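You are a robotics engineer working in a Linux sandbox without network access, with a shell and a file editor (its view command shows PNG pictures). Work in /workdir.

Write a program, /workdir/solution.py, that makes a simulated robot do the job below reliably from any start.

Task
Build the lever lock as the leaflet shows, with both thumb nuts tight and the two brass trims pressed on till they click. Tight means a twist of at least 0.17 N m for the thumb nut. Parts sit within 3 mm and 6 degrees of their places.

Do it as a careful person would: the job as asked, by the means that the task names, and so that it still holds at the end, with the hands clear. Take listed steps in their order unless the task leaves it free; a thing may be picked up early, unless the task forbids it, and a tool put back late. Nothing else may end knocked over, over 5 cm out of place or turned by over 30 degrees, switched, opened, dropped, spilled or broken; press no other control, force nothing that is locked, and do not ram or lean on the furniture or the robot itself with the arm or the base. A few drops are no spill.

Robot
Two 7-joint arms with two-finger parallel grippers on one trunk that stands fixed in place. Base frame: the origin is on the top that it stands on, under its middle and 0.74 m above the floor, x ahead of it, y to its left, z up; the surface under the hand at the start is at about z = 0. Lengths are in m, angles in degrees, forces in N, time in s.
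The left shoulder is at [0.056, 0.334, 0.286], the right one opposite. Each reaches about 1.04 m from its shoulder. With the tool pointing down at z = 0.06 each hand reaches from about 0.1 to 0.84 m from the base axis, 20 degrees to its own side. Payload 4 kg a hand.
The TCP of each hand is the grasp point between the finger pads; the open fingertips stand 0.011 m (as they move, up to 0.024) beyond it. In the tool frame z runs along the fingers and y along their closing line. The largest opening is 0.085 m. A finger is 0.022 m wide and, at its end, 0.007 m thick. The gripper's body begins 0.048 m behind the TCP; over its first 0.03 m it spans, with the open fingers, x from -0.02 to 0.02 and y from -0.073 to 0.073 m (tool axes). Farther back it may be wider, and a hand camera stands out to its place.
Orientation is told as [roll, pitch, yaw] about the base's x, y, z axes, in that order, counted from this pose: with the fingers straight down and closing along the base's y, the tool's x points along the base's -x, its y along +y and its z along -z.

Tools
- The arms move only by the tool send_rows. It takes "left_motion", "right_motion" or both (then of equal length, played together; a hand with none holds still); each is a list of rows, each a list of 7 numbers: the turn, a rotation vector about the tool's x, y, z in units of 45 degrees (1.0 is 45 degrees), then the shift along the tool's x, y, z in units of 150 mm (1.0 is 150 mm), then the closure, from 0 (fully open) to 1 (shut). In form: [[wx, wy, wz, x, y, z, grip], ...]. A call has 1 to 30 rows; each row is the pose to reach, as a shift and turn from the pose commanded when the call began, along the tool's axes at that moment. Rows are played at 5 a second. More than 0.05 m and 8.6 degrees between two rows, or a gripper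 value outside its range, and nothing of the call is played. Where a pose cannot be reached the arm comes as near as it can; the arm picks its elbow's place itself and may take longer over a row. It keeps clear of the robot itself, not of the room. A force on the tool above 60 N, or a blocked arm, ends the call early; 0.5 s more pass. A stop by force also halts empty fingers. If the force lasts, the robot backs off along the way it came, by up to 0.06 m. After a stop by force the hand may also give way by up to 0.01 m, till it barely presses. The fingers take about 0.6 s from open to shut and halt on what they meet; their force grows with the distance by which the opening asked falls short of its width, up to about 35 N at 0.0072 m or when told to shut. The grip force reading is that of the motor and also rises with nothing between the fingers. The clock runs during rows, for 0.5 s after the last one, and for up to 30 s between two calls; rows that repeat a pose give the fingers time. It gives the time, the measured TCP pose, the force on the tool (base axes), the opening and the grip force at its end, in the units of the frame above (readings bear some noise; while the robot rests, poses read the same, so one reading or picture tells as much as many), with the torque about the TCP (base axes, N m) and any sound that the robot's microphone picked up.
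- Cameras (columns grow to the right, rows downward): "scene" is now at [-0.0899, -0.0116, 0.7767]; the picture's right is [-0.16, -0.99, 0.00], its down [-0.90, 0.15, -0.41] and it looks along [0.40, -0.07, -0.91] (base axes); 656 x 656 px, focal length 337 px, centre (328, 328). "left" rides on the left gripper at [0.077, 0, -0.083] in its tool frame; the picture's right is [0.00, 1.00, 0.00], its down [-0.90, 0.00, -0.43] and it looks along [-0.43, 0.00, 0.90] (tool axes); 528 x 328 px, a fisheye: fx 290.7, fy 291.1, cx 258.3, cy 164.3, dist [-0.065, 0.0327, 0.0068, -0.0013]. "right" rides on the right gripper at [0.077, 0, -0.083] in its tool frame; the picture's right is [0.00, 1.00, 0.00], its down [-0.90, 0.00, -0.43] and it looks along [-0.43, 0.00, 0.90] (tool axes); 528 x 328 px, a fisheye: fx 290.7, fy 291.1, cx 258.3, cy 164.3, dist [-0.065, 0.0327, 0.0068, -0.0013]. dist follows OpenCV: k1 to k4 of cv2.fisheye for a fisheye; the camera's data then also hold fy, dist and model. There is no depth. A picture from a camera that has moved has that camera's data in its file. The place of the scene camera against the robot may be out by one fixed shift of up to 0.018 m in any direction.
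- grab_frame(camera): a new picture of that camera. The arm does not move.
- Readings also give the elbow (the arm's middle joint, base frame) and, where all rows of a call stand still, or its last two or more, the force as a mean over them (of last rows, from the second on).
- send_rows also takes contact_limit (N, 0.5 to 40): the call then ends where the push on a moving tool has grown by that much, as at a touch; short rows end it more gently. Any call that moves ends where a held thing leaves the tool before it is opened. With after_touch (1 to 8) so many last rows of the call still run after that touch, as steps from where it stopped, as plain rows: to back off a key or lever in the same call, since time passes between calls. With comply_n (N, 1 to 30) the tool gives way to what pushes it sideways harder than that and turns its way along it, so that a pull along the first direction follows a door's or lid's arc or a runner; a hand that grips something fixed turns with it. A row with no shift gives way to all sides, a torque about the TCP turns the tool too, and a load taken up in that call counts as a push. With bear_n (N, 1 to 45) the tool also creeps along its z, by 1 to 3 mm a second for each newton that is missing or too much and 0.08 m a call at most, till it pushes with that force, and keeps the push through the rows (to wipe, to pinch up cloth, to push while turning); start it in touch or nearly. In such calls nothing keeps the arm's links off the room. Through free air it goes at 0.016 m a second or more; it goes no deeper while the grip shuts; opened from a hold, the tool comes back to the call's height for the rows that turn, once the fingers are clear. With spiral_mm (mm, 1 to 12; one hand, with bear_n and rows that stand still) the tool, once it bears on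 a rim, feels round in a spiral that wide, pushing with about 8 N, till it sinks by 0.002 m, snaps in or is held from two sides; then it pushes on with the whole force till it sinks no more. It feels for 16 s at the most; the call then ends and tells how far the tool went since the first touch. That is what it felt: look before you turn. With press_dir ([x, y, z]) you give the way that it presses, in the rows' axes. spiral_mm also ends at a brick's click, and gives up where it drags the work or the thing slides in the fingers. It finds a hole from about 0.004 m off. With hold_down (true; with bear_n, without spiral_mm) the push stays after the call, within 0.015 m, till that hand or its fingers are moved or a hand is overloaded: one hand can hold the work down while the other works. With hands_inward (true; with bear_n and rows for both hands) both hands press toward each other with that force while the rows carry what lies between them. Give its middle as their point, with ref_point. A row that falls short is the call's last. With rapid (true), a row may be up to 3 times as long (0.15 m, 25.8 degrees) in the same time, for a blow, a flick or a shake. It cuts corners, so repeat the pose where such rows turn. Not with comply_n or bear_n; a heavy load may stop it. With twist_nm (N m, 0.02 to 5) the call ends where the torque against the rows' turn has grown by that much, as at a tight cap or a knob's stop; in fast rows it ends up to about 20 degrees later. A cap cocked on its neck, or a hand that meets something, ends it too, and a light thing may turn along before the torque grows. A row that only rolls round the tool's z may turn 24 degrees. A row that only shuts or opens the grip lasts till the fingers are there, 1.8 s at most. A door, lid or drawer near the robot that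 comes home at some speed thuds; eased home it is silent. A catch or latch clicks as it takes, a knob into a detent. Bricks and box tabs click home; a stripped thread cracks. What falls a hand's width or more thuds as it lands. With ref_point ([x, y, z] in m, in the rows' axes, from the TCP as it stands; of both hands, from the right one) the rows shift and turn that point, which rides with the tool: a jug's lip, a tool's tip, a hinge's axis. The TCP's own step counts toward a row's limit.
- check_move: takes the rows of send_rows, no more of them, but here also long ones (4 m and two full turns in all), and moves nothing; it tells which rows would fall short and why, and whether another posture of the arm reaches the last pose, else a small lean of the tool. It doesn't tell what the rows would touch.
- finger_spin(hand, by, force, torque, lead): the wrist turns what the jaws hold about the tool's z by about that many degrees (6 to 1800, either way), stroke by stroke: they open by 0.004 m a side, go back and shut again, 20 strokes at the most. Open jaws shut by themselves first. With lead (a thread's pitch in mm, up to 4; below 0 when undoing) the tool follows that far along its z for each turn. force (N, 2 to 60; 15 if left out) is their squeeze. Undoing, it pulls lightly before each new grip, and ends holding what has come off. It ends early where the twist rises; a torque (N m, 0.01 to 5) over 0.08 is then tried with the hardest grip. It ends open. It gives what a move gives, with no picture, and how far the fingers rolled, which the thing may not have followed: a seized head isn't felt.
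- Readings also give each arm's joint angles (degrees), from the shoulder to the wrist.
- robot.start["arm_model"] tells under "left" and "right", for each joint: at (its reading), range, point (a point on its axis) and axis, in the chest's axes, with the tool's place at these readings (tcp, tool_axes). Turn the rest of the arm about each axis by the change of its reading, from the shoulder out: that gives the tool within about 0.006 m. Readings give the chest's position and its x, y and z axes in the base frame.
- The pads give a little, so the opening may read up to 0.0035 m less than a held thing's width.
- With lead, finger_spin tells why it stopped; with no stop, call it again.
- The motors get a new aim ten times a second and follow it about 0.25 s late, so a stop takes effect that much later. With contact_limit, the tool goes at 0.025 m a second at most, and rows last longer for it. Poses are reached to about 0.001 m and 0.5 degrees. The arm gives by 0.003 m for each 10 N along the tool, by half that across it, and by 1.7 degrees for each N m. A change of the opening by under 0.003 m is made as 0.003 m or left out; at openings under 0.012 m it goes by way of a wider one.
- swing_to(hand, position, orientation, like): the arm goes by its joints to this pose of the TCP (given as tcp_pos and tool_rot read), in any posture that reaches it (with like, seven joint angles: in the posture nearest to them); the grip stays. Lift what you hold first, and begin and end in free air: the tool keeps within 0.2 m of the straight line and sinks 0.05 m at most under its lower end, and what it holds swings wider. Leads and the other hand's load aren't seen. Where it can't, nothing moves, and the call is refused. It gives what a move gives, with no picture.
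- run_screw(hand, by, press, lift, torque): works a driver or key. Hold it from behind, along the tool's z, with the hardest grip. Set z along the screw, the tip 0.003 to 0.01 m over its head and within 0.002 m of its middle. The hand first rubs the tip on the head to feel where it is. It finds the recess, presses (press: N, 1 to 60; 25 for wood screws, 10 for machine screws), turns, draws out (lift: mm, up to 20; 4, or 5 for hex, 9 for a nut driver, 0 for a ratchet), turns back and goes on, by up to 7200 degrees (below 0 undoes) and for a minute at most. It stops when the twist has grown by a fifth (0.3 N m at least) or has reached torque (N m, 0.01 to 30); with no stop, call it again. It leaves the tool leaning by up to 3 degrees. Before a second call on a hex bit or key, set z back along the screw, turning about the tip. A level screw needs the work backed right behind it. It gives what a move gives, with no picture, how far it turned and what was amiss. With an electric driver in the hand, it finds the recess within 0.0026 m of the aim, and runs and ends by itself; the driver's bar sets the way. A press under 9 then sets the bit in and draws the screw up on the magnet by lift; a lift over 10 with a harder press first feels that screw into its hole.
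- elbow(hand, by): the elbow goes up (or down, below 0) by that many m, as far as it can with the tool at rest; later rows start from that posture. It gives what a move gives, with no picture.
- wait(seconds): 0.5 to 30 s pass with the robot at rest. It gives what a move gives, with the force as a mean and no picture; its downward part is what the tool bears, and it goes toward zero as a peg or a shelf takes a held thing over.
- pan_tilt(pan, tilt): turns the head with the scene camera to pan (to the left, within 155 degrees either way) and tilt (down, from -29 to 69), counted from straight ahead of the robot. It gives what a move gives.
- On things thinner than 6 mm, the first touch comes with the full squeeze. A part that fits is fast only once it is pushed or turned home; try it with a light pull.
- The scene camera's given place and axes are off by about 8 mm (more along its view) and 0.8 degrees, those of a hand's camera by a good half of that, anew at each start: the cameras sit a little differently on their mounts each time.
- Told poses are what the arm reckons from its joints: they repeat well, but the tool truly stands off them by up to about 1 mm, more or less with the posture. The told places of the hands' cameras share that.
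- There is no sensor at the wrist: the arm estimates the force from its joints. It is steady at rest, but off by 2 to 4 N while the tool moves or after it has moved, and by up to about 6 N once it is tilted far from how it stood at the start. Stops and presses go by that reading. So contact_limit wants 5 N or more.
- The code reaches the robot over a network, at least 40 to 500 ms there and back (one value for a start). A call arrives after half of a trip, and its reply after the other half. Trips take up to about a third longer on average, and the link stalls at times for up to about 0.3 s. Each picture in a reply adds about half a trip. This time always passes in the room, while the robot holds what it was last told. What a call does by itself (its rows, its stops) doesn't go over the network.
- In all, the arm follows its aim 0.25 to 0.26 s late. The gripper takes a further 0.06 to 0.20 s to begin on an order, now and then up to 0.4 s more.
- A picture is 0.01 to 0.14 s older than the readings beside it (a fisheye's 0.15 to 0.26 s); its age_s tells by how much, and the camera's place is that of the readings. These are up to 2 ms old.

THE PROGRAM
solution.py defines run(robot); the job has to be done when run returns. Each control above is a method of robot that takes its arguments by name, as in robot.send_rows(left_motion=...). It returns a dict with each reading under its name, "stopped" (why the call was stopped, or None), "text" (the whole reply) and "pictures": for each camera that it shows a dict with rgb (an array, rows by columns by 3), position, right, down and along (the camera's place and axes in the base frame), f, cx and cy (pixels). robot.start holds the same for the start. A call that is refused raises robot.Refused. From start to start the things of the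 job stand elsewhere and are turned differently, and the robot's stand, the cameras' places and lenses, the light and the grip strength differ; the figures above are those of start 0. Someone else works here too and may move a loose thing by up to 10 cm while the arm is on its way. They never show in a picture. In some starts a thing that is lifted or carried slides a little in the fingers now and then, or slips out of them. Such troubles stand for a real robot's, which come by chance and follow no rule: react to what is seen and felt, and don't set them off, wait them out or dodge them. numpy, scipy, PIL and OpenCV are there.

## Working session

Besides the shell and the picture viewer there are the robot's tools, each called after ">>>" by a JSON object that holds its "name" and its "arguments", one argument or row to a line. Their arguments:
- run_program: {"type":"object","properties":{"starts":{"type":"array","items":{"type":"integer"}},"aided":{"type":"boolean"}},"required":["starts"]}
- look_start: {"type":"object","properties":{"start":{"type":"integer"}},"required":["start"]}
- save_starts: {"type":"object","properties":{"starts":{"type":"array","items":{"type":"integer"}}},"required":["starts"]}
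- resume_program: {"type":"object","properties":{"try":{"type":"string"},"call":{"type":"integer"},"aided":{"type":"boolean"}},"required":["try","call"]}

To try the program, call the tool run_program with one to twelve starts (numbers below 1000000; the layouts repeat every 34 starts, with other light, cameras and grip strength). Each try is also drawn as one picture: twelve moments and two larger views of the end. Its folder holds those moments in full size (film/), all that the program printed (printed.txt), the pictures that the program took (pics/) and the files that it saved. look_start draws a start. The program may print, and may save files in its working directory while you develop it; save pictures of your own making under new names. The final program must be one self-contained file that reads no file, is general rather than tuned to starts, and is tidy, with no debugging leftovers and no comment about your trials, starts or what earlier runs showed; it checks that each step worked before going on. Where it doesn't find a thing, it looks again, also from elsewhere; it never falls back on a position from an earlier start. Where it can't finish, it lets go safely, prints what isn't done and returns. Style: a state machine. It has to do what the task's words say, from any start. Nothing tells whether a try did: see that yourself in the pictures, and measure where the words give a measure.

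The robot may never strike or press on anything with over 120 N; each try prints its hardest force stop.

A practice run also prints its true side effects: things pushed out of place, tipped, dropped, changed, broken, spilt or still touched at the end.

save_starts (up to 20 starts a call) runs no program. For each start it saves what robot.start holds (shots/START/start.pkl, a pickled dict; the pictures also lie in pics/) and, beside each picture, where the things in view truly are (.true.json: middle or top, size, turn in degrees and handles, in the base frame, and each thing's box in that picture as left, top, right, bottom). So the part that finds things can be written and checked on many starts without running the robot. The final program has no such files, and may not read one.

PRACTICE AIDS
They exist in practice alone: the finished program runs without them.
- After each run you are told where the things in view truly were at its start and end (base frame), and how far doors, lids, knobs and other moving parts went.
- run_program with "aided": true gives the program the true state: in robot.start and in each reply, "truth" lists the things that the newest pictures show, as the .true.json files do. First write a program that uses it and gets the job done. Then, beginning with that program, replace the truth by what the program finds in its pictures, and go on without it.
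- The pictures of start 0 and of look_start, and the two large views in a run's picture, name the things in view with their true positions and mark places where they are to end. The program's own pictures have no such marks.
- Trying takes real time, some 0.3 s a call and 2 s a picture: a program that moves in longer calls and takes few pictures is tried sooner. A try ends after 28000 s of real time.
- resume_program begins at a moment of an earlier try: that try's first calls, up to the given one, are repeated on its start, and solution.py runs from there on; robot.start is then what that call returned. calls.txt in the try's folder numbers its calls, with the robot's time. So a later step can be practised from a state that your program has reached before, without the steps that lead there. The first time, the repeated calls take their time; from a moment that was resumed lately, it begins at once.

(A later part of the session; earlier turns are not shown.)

View /workdir/v/m.png

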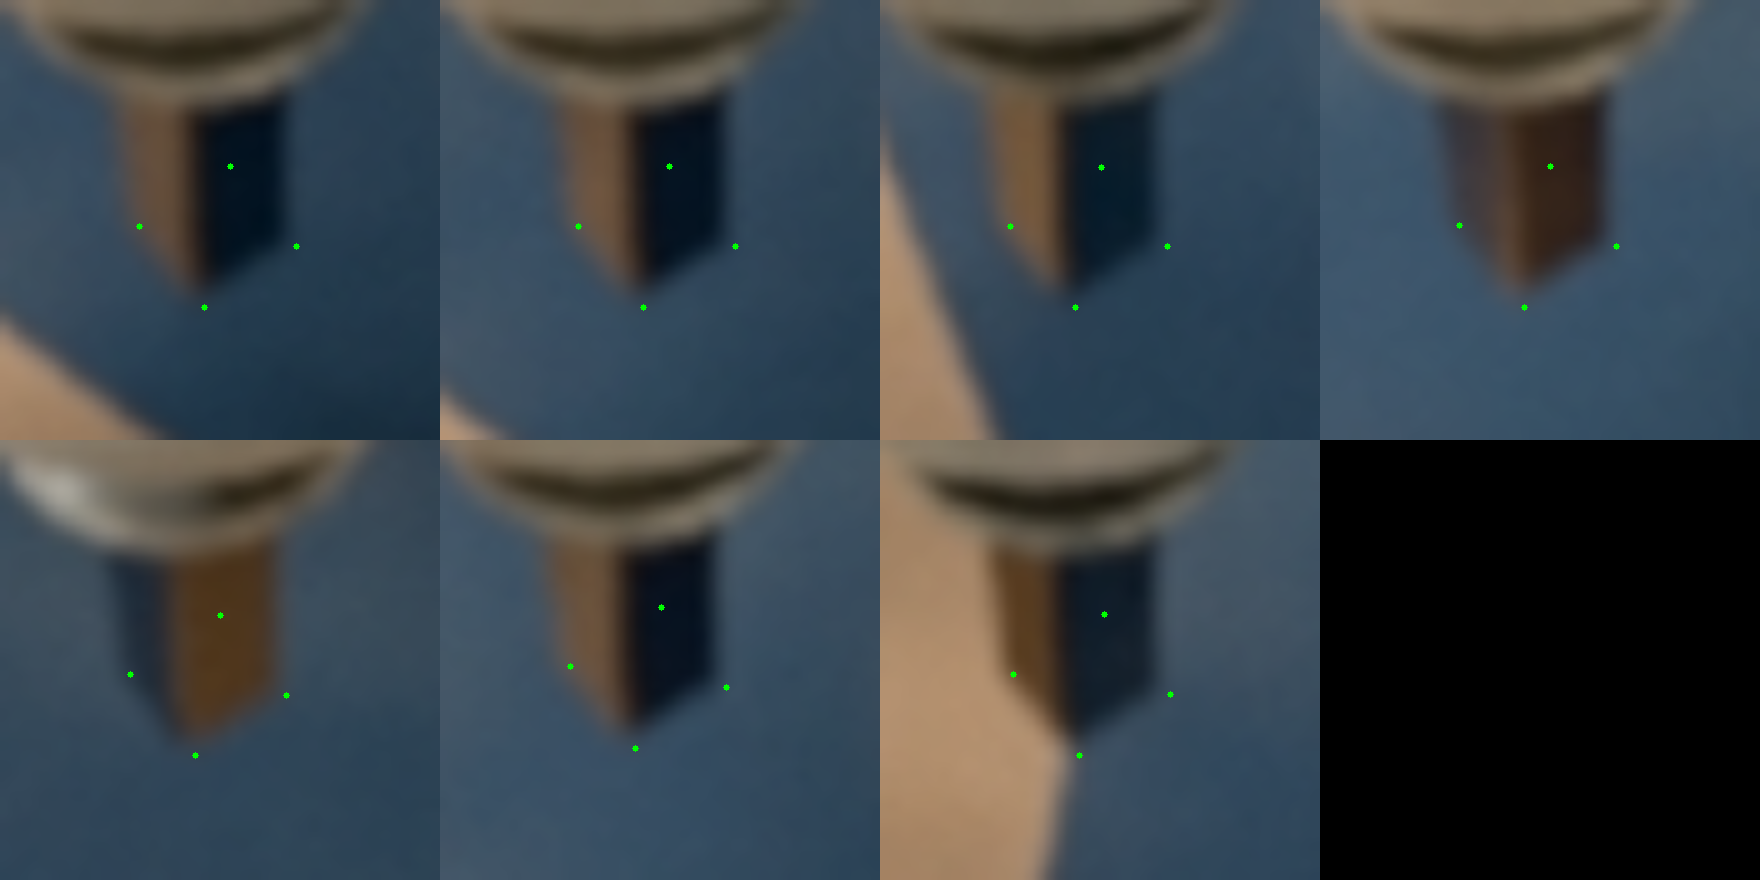

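```bash
cd /workdir; ls; wc -l src/*
```

```text
build.sh
dev
l.sh
m.py
mont.py
pics
runs
shots
show.py
solution.py
src
src_v1
src_v2
src_v3
src_v4
start0
v
   298 src/10_geometry.py
   103 src/20_shapes.py
   189 src/25_parts.py
   316 src/30_pictures.py
   482 src/40_finding.py
   291 src/50_limb.py
   225 src/60_arm.py
    63 src/65_views.py
   292 src/70_planning.py
   511 src/80_job.py
  2770 total
```

```bash
cd /workdir; cat src/80_job.py | head -520
```

```text
# ----------------------------------------------------------------------------------------------
# The job: a state machine in which each state is a method that gives the next one
# ----------------------------------------------------------------------------------------------

class Job:
    # How far round the place where a part was lost each search goes, and from what height.
    SEARCHES = (130, 190), (200, 160), (np.inf, 240), (90, 130), (np.inf, 170), (np.inf, 200)

    def __init__(self, robot):
        self.cell = Cell(robot)
        self.lookout = Lookout(self.cell)
        self.bench = self.planner = self.plan = self.part = self.lost = self.goal = None
        self.entry, self.gauged, self.placed, self.pressed = 0.0, 0.0, False, False
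        self.tries, self.poked, self.flaws = collections.Counter(), [], []

    def run(self, state):
        while state:
            try:
                state = state()
            except (Trouble, ArithmeticError, LookupError, RuntimeError, ValueError, cv2.error) as trouble:
                print(f"{self.kind.name}: {trouble}")
                state = self.note_slip if isinstance(trouble, Slipped) else self.recover
            except Stuck as reason:
                print(f"{self.kind.name}: {reason}")
                state = self.pass_over if self.placed else self.give_up

    @property
    def arm(self):
        return self.plan.arm

    @property
    def step(self):
        return STEPS[min(len(self.bench.fitted), len(STEPS) - 1) if self.bench else 0]

    @property
    def kind(self):
        return self.step[0]

    def seat(self, case):
        """The pose in which the next part is let go."""
        return case @ shift(z=self.kind.drop) @ self.step[1]

    def count(self, what, limit):
        self.tries[what] += 1
        if self.tries[what] > limit:
            raise Stuck(f"too many tries to {what}")
        return self.tries[what]

    # Looking round

    def find_case(self):
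        turn_of_head = (None, 0, 40, -40)[self.count("find the case", 4) - 1]
        reply = self.cell.reading
        if turn_of_head is not None:
            self.cell.call("pan_tilt", pan=turn_of_head, tilt=60)
            reply = self.cell.call("grab_frame", camera="scene")
        limbs = [arm.limb for arm in self.cell.arms]
        for _, guess in case_guesses(Picture(reply["pictures"]["scene"], "scene"))[:3]:
            self.cell.room = Room(level(guess), limbs)
            picture, _ = self.lookout.look(apply(level(guess), grid((-90, 0, 90), (-80, 0, 80), 30)), 160, sight=300)
            case, worth = see_case(picture, level(guess), 30)
            note("case", case[:3, 3], yaw_of(case), worth)
            if worth > 0.45:
                self.cell.room = Room(level(case), limbs)
                self.bench = Bench(level(case), self.cell.room)
                self.planner = Planner(self.bench)
                self.bench.observe(picture)
                return self.survey
        return self.find_case

    def scan(self, spots, height, kinds):
        """Looks at the spots until all parts of these kinds have been seen for sure."""
        while len(spots) > 2 and set(kinds) & set(self.bench.missing()):
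            try:
                picture, shown = self.lookout.look(spots, height, sight=1.9 * height)
            except NoWay:
                return
            self.bench.observe(picture)
            note("scan", len(spots), shown.sum(), [kind.name for kind in self.bench.missing()])
            if not shown.any():
                return
            spots = spots[~shown]

    def survey(self):
        self.scan(self.bench.spots(), 240, self.bench.wanted)
        return self.choose

    def seek(self):
        """Looks for the next part round the place where it was lost and all over the bench, in turn."""
        attempt = self.count("find it", len(self.SEARCHES))
        spots, (radius, height) = self.bench.spots(), self.SEARCHES[attempt - 1]
        if attempt > 1:
            self.bench.strayed = self.kind
        if self.lost is not None:
            self.scan(spots[length((spots - self.lost)[:, :2]) < radius], height, [self.kind])
        elif radius == np.inf:
            self.scan(spots, height, [self.kind])
        return self.seek if len(self.bench.of_kind(self.kind)) < self.bench.wanted.count(self.kind) else self.choose

    def lose(self, point):
        self.lost, self.tries["find it"] = point, 0

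    def doubt(self, pose):
        """Notes that the part may lie anyhow near this pose."""
        self.bench.replace(self.part, Part(self.kind, pose, Bench.DOUBTFUL + 0.01, strayed=True))
        self.bench.strayed = self.kind
        self.lose(apply(pose, self.kind.middle))
        return self.choose

    def miss(self, pictures):
        """Forgets the part, which is not where it was thought to be, and looks for it elsewhere in these pictures."""
        self.bench.refute(self.part)
        for picture in pictures:
            self.bench.observe(picture)
        return self.seek

    def examine(self):
        """Looks from two sides at a part that has strayed, to learn how it lies."""
        self.count("make out how it lies", 16)
        part, (kind, place), pictures = self.part, self.step, []
        spots = np.r_[part.points[::len(part.points) // 24 + 1], part.middle + grid((-25, 0, 25), (-25, 0, 25), 5)]
        with contextlib.suppress(NoWay):
            for _ in range(2):
                eyes = [picture.eye for picture in pictures]
                pictures.append(self.lookout.look(spots, 130, eyes, 290, self.bench.things(part))[0])
        if not pictures:
            return self.miss(pictures)
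        near = length((part.middle - apply(self.bench.case @ place, kind.middle))[:2]) < 30
        if kind not in FELT and near and self.settle(self.bench.sits(pictures, kind, place)):
            return self.accept
        found = self.bench.identify(pictures, part)
        note("examined", found.worth, found.middle, found.middle - part.middle, kind.tilt(found.pose), self.astray(found))
        for picture in pictures: show(picture, [(kind.shape, found.pose)])
        if found.worth < 0.45:
            return self.miss(pictures)
        found.worth, found.views = max(found.worth, Bench.SURE + 0.01), pictures
        self.bench.replace(part, found)
        self.part, self.lost = found, found.middle
        if kind not in FELT and np.all(self.astray(found) < (2.2, 4.5)) and self.settle(place):
            return self.accept
        self.placed &= np.all(self.astray(found) < (6, 15))
        self.bench.observe(pictures[-1], found)
        return self.choose

    def astray(self, part):
        """By what distance and angle the part is off its place in the lock."""
        place, middle = self.bench.case @ self.step[1], shift(*part.kind.middle)
        return min((apart(part.pose @ twin @ middle, place @ middle) for twin in part.kind.twins), key=lambda off: off[1])

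    # Taking a part

    def choose(self):
        if len(self.bench.fitted) == len(STEPS):
            return self.finish
        parts = self.bench.of_kind(self.kind)
        parts = [part for part in parts if part.strayed][:1] or parts
        if not parts:
            return self.seek
        self.part = parts[0]
        if self.part.strayed and not self.part.views:
            return self.examine
        willing = [arm for arm in self.cell.arms if self.tries[arm.side] <= self.tries[self.cell.other(arm).side] + 1]
        goal = self.seat(self.bench.case)
        plan = self.planner.plan(willing, parts, goal) or (len(willing) < 2 and self.planner.plan(self.cell.arms, parts, goal))
        if not plan:
            self.count("find a way to take it", 3)
            return self.doubt(self.part.pose)
        self.plan, self.part = plan, plan.part
        note("plan", self.kind.name, self.arm.side, plan.cost, plan.final, 180 - tilt_of(plan.take.tool), 180 - tilt_of(plan.put.tool), plan.take.cost, plan.put.cost, plan.width, self.kind.tilt(plan.put.pose))
        return self.approach

    def hover(self, tool, distance, least):
        """The pose this far back from the given one, raised till the fingers can open, and how far they can: `least` or more."""
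        pose = backed(tool, distance)
        headroom = Relief(pose[:3, 3], self.bench.things()).headroom(apply(pose, hand_points(WIDE, 50, 15)), 6)
        pose = shift(z=max(0, 6 - headroom)) @ pose
        clear = (opening for opening in (WIDE, 65, 45) if self.cell.room.clearance(apply(pose, hand_points(opening))) > 5)
        return pose, max(least, next(clear, least))

    def approach(self):
        """Goes over the part and looks whether it still lies as it did."""
        self.count("get at it", 16)
        arm, part, take = self.arm, self.part, self.plan.take
        hover, opening = self.hover(take.tool, 45, take.opening)
        if opening < arm.asked_opening:
            arm.open(opening)
        self.cell.travel(arm, [raised(hover), hover, take.tool])
        arm.move(hover, opening, step=25, rest=1)
        picture, known = arm.look(), len(part.views) > 1 or part.strayed
        if self.bench.share_shown(picture, part) < 0.35:
            note("hidden", self.bench.share_shown(picture, part))
            return self.grasp if part.views else self.doubt(part.pose)
        now = self.bench.confirm(picture, part) if known else self.bench.measure(picture, part)
        note("close look", now.worth, (inverse(part.pose) @ now.pose)[:3, 3], rotation_vector(inverse(part.pose) @ now.pose), len(part.views))
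        if part.strayed: show(picture, [(part.kind.shape, now.pose)])
        if now.worth < 0.27:
            self.lose(part.middle)
            return self.miss([picture])
        if known:
            self.plan = self.plan._replace(take=take._replace(tool=now.pose @ inverse(part.pose) @ take.tool))
            part.pose = now.pose
            return self.grasp
        if now.worth < 0.46:
            return self.doubt(now.pose)
        part.pose, part.worth, part.eye, part.views = now.pose, max(now.worth, Bench.SURE + 0.01), now.eye, now.views
        self.bench.observe(picture, part)
        again = self.planner.stand(self.plan, part.pose)
        if again and again.cost < take.cost + 1 and np.all(apart(again.tool, take.tool) < (15, 25)):
            self.plan = self.plan._replace(take=again)
            return self.grasp
        state = self.choose()
        if state == self.approach and self.part is part and self.arm is arm:
            if np.all(apart(self.plan.take.tool, take.tool) < (15, 25)):
                return self.grasp
        return state

    def grasp(self):
        arm, take, width = self.arm, self.plan.take, self.plan.width
        arm.move(self.hover(take.tool, 30, take.opening)[0], take.opening, step=15, rest=2)
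        fingers = apply(take.tool, hand_points(take.opening))
        depth = -Relief(take.tool[:3, 3], self.bench.things()).headroom(fingers, 12)
        arm.move(backed(take.tool, min(max(depth, 0) + 8, length((arm.aim - take.tool)[:3, 3]))), step=6)
        arm.feel(take.tool, step=2)
        off = (inverse(arm.tool) @ take.tool)[:3, 3]
        note("down", off, take.opening, arm.opening)
        blocked = arm.tool[2, 3] - take.tool[2, 3] > 2.5
        if blocked or not arm.close_on(width):
            note("closed", arm.opening, width)
            if arm.opening < 2:
                self.bench.refute(self.part)
            arm.open(take.opening)
            self.doubt(self.part.pose)
            raise Trouble("the fingers met something beside it" if blocked else "the fingers did not close on it")
        note("closed", arm.opening, width, arm.read("ft_force"))
        self.plan = self.plan._replace(held=shift(off[0], 0, off[2]) @ self.plan.held)
        arm.load, arm.gripped, self.placed = load_of(self.kind, self.plan.held), arm.opening, False
        closed = arm.aim
        if self.kind in FELT and self.plan.final and self.astray(self.part)[0] < 9:
            if self.kind is KEY:
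                return self.release
            if arm.move(shift(z=10) @ closed, step=2, contact_limit=12):
                arm.move(closed)
                self.goal = level(closed @ self.plan.held, self.seat(self.bench.case)[2, 3])
                return self.screw
        arm.move(shift(z=20) @ closed, step=5)
        return self.gauge if self.kind is KNOB and self.plan.final else self.carry

    def gauge(self):
        """Measures how the knob's square spindle is turned, over the bench against several backgrounds until they agree."""
        arm, held, base = self.arm, self.plan.held, shift(z=20) @ self.plan.take.tool
        points, things = np.r_[apply(held, KNOB.shape.points), hand_points(self.plan.width)], self.bench.things(self.part)
        base = shift(z=max(0, 10 - Relief(base[:3, 3], things).headroom(apply(base, points), 45))) @ base
        if length((base - arm.aim)[:2, 3]) > 10:
            self.cell.bring(arm, [base], points, things)
        self.tries["gauge"] += 1
        votes, self.gauged = np.array([(0, 0.3)]), arm.opening
        for z, yaw in (0, 0), (15, 0), (15, 30), (15, -30), (40, -60), (40, 0), (40, 60):
            tool = about(base, yaw) @ shift(z=z) @ base
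            if yaw and not self.cell.passes(arm, tool):
                continue
            arm.move(tool, step=15)
            if self.rolled():
                return self.gauge
            picture = arm.look()
            votes = np.r_[votes, [see_spindle(picture, fit([picture], KNOB_HEAD, arm.tool @ held, [1, 1, 1, 0.5, 0.5, 0]))]]
            offsets = wrap(votes[:, 0] - votes[:, :1], 90)
            support = votes[:, 1] * np.exp(-(offsets / 3.5) ** 2)
            best = support.sum(1).argmax()
            if support[best].sum() > 3.3:
                break
        held = held @ turn(z=votes[best, 0] + np.average(offsets[best], weights=support[best]))
        note("gauge", votes, yaw_of(inverse(self.plan.held) @ held))
        self.plan = self.plan._replace(held=held)
        put = self.planner.stand(self.plan, self.seat(self.bench.case), seat=True)
        if not put:
            return self.set_down
        self.plan = self.plan._replace(put=put)
        return self.carry

    def rolled(self):
        """Whether the knob's faceted head has rolled between the pads since it was gauged, as their opening tells."""
        return self.kind is KNOB and abs(self.arm.opening - self.gauged) > 0.25 and self.tries["gauge"] < 5

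    # Putting it in its place

    def carry(self):
        arm, put = self.arm, self.plan.put
        points = np.r_[apply(put.pose, self.kind.shape.points), apply(put.tool, hand_points(self.plan.width))]
        self.entry = max(4, -Relief(put.pose[:3, 3], self.bench.things(self.part)).headroom(points, 3))
        self.goal = put.pose
        above = shift(z=self.entry + 6) @ put.pose @ inverse(self.plan.held)
        turns = strokes(put.pose, put.tool) if self.plan.final and self.kind is NUT else []
        self.cell.bring(arm, [above, put.tool, *turns], apply(inverse(put.tool), points), self.bench.things(self.part))
        arm.move(above, step=6)
        self.tries["insert"] = 0
        return self.align if self.plan.final else self.insert

    def align(self):
        """Measures the case and the held part in one picture, so that the camera's own errors cancel."""
        if self.rolled():
            return self.gauge
        arm, plan = self.arm, self.plan
        picture = arm.look()
        held, worth = see_held(picture, self.kind, plan.held, 0.05 if self.tries["insert"] else 0.25)
        case, borne_out = see_case(picture, self.bench.case, 0, [(self.kind.shape, arm.tool @ held)], self.bench.assembly())
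        grip = shift(z=tip_depth(arm.opening) - 5); change = inverse(grip) @ held @ inverse(plan.held) @ grip
        note("align", borne_out, (inverse(self.bench.case) @ case)[:3, 3], "held", worth, change[:3, 3], rotation_vector(change))
        show(picture, [(self.bench.assembly(), case), (self.kind.shape, arm.tool @ held)])
        if borne_out < 0.25 or np.any(apart(case, self.bench.case) > (4, 2)):
            case = self.bench.case
        self.plan = plan._replace(held=held)
        if np.any(apart(inverse(held), inverse(plan.held)) > (2.5, 4)):
            self.count("follow its slides", 8)
            put = self.planner.stand(self.plan, self.seat(self.bench.case), seat=True)
            note("slid", put and put.cost)
            if not put:
                return self.set_down
            self.plan = self.plan._replace(put=put)
            arm.load = load_of(self.kind, held)
            if np.any(apart(put.tool, plan.put.tool) > (15, 20)):
                return self.carry
        twin = inverse(self.seat(self.bench.case)) @ self.plan.put.pose
        self.goal = level(self.seat(case), self.seat(case)[2, 3]) @ twin
        return self.insert

    def insert(self):
        """Lowers the part by feel. Where it does not go in, it is measured anew, and then tried a little to each side."""
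        arm, failures = self.arm, self.tries["insert"]
        aside = ((0, 0), (0, 0), (1.2, 0), (-1.2, 0), (0, 1), (0, -1), (2.4, 0), (-2.4, 0), (3.6, 0), (-3.6, 0))
        self.goal = shift(*apply(turn(z=yaw_of(arm.aim @ DOWN)), [*aside[failures], 0])) @ self.goal
        target = self.goal @ inverse(self.plan.held)
        above = shift(z=self.entry + 2) @ target
        arm.move(above, step=4)
        self.cell.sounds.discard("snap")
        arm.feel(shift(z=-2) @ target)
        note("insert", (inverse(self.bench.case) @ arm.tool - inverse(self.bench.case) @ target)[:3, 3], arm.read("ft_force"))
        if not self.plan.final:
            return self.release
        gap = arm.tool[2, 3] - target[2, 3]
        if gap > self.kind.slack:
            self.tries["insert"] += 1
            arm.move(shift(z=4) @ above, step=4)
            if self.tries["insert"] == len(aside):
                raise Trouble("it does not go into its place")
            return self.align
        if self.kind is NUT and gap < 3:
            arm.move(shift(z=4) @ above, step=4)
            self.plan = self.plan._replace(held=self.plan.held @ NUT.turned(x=180))
            raise Trouble("it slides down its stud, so it is upside down")
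        return self.screw if self.kind is NUT else self.release

    def screw(self):
        """Runs the nut down in strokes round its stud, until the fingers slip on it under a firm twist."""
        arm, seated = self.arm, self.goal @ inverse(self.plan.held)
        height, half = arm.tool[2, 3] - seated[2, 3], STROKE / 2

        def sweep(start, end, z):
            return [about(self.goal, yaw) @ shift(z=z) @ seated for yaw in np.linspace(start, end, 13)]

        arm.play(sweep(0, -half, height - 1.5))
        arm.load, arm.gripped = NO_LOAD, None
        idle, firm = [0.0], 0
        while firm < 3 and height > -3:
            back, onward = sweep(-half, half, max(height, 0)), sweep(half, -half, max(height, 0) - 0.3)
            arm.play([arm.aim, *back, back[-1], *onward], [self.plan.put.opening] * 14 + [0] * 14)
            if not arm.holds(self.plan.width):
                break
            height -= STROKE / 360 * PITCH
            firm += arm.twist - np.median(idle) > TIGHT and height < 3
            idle += [arm.twist] * bool(height > 3)
            note("~stroke", height, arm.twist, yaw_of(arm.tool @ inverse(arm.aim)), arm.read("wrist_torque")[2], arm.read("ft_force"), arm.opening)
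        if firm < 3:
            arm.open(self.plan.put.opening)
            self.doubt(shift(z=max(height, 0)) @ self.goal)
            raise Trouble("it did not run down tight")
        note("tight", height)
        return self.release

    def release(self):
        arm, part, put = self.arm, self.part, self.plan.put
        arm.play([arm.tool if self.kind.drop else arm.aim])
        arm.open(put.opening)
        self.placed, self.pressed = self.plan.final, self.kind in TRIMS and "snap" in self.cell.sounds
        part.pose, part.eye, part.views = put.pose, put.pose[:3, 3] + 300 * UP, []
        if not self.plan.final and self.kind.tilt(put.pose) > 12:
            self.planner.tumbled.append(-put.pose[2, :3])
            arm.move(shift(*15 * way_out(arm.aim)[:2]) @ arm.aim, step=3)
        hover, opening = self.hover(arm.aim, 45, put.opening)
        arm.move(backed(arm.aim, 15), step=4)
        arm.move(hover, step=12)
        if self.plan.final:
            part.pose = shift(z=-self.kind.drop) @ put.pose
            arm.open(opening)
            return self.inspect
        self.count("take it anew", 8)
        return self.doubt(put.pose) if part.strayed else self.choose

    def inspect(self):
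        """Looks whether the part sits in its place. A nut that came tight, a trim that clicked and a key that went down do."""
        kind, place = self.step
        if self.settle(place if kind in FELT or self.pressed else self.bench.sits([self.arm.look()], kind, place)):
            return self.accept
        self.count("get it to sit right", 4)
        return self.doubt(self.part.pose)

    def settle(self, place):
        """Notes where in the case the part sits; tells whether it does."""
        self.goal = place
        return place is not None

    def accept(self):
        self.part.pose = self.bench.case @ self.goal
        return self.press if self.kind in TRIMS and not self.pressed else self.note_done

    def press(self):
        """Pushes the trim with the fingertips, harder and harder, until it clicks."""
        pokes = self.planner.pokes([self.arm, self.cell.other(self.arm)], Part(self.kind, shift(z=-0.5) @ self.bench.case @ self.goal))
        arm, tool = next((poke for poke in pokes if all(apart(poke[1], old)[1] > 55 for old in self.poked)), pokes[0])
        above = shift(z=12) @ tool
        self.cell.travel(arm, [raised(above), tool])
        arm.move(above, POKE, step=15, rest=1)
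        arm.feel(shift(z=-4) @ tool)
        self.cell.sounds.discard("snap")
        self.poked.append(tool)
        touch = arm.aim
        while "snap" not in self.cell.sounds and arm.read("ft_force")[2] < 54 and touch[2, 3] - arm.aim[2, 3] < 32:
            note("~push", touch[2, 3] - arm.aim[2, 3], arm.read("ft_force"), (arm.tool - tool)[:3, 3], arm.opening)
            if arm.move(shift(z=-3 if arm.read("ft_force")[2] < 42 else -1.2) @ arm.aim, step=1, rest=1):
                break
        note("press", self.cell.sounds, arm.read("ft_force"), (arm.tool - tool)[:3, 3], 180 - tilt_of(tool))
        arm.move(above, step=5)
        arm.rise()
        if "snap" not in self.cell.sounds:
            if len(self.poked) < 4:
                return self.press
            self.flaws.append(f"the {self.kind.name} did not click")
        return self.note_done

    def note_done(self):
        self.bench.fitted.append((self.kind, self.goal))
        self.bench.replace(self.part)
        self.bench.strayed, self.lost, self.placed, self.pressed = None, None, False, False
        self.bench.add([])
        for notes in self.tries, self.poked, self.planner.failed, self.planner.tumbled:
            notes.clear()
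        return self.choose

    # Troubles, and the end

    def note_slip(self):
        pose = self.arm.tool @ self.plan.held
        fall = Relief(pose[:3, 3], self.bench.things(self.part)).headroom(apply(pose, self.kind.shape.points))
        self.doubt(shift(z=-max(fall, 0)) @ pose)
        self.count("hold it", 8)
        self.back_off()
        return self.choose

    def back_off(self):
        self.arm.move(backed(self.arm.tool, 20), step=5)
        self.arm.rise()

    def recover(self):
        self.count("get over troubles", 10)
        if self.plan is None:
            return self.choose if self.bench else self.find_case
        self.tries[self.arm.side] += 1
        self.planner.failed.append((self.plan.put if self.arm.gripped else self.plan.take).tool)
        if self.arm.gripped:
            return self.set_down
        self.back_off()
        if self.tries["get over troubles"] > 1:
            self.cell.stand_back(self.bench.case[:3, 3] + 200 * UP)
        return self.choose

    def set_down(self):
        plan = self.planner.way_down(self.plan)
        if not plan:
            raise Stuck("there is no place to set it down")
        self.plan, self.part.strayed = plan, True
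        return self.carry

    def pass_over(self):
        """Goes on with the next step when a part that was let go at its place cannot be seen there or set right."""
        self.flaws.append(f"the {self.kind.name} may not sit right")
        self.goal = self.step[1]
        return self.note_done

    def give_up(self):
        for arm in self.cell.arms:
            with contextlib.suppress(Trouble):
                if arm.gripped:
                    arm.feel(shift(z=-arm.aim[2, 3]) @ arm.aim, step=3)
                    arm.open(arm.opening + 6)
            with contextlib.suppress(Trouble):
                arm.rise()
        left = STEPS[len(self.bench.fitted):] if self.bench else STEPS
        print("Not done:", ", ".join(kind.name for kind, _ in left))

    def finish(self):
        for arm in self.cell.arms:
            arm.rise()
        if "pop" in self.cell.sounds:
            self.flaws.append("a trim was heard to come off")
        print("Not done: " + ", ".join(self.flaws) if self.flaws else "The lock is built.")


def run(robot):
    job = Job(robot)
    job.run(job.find_case)
```

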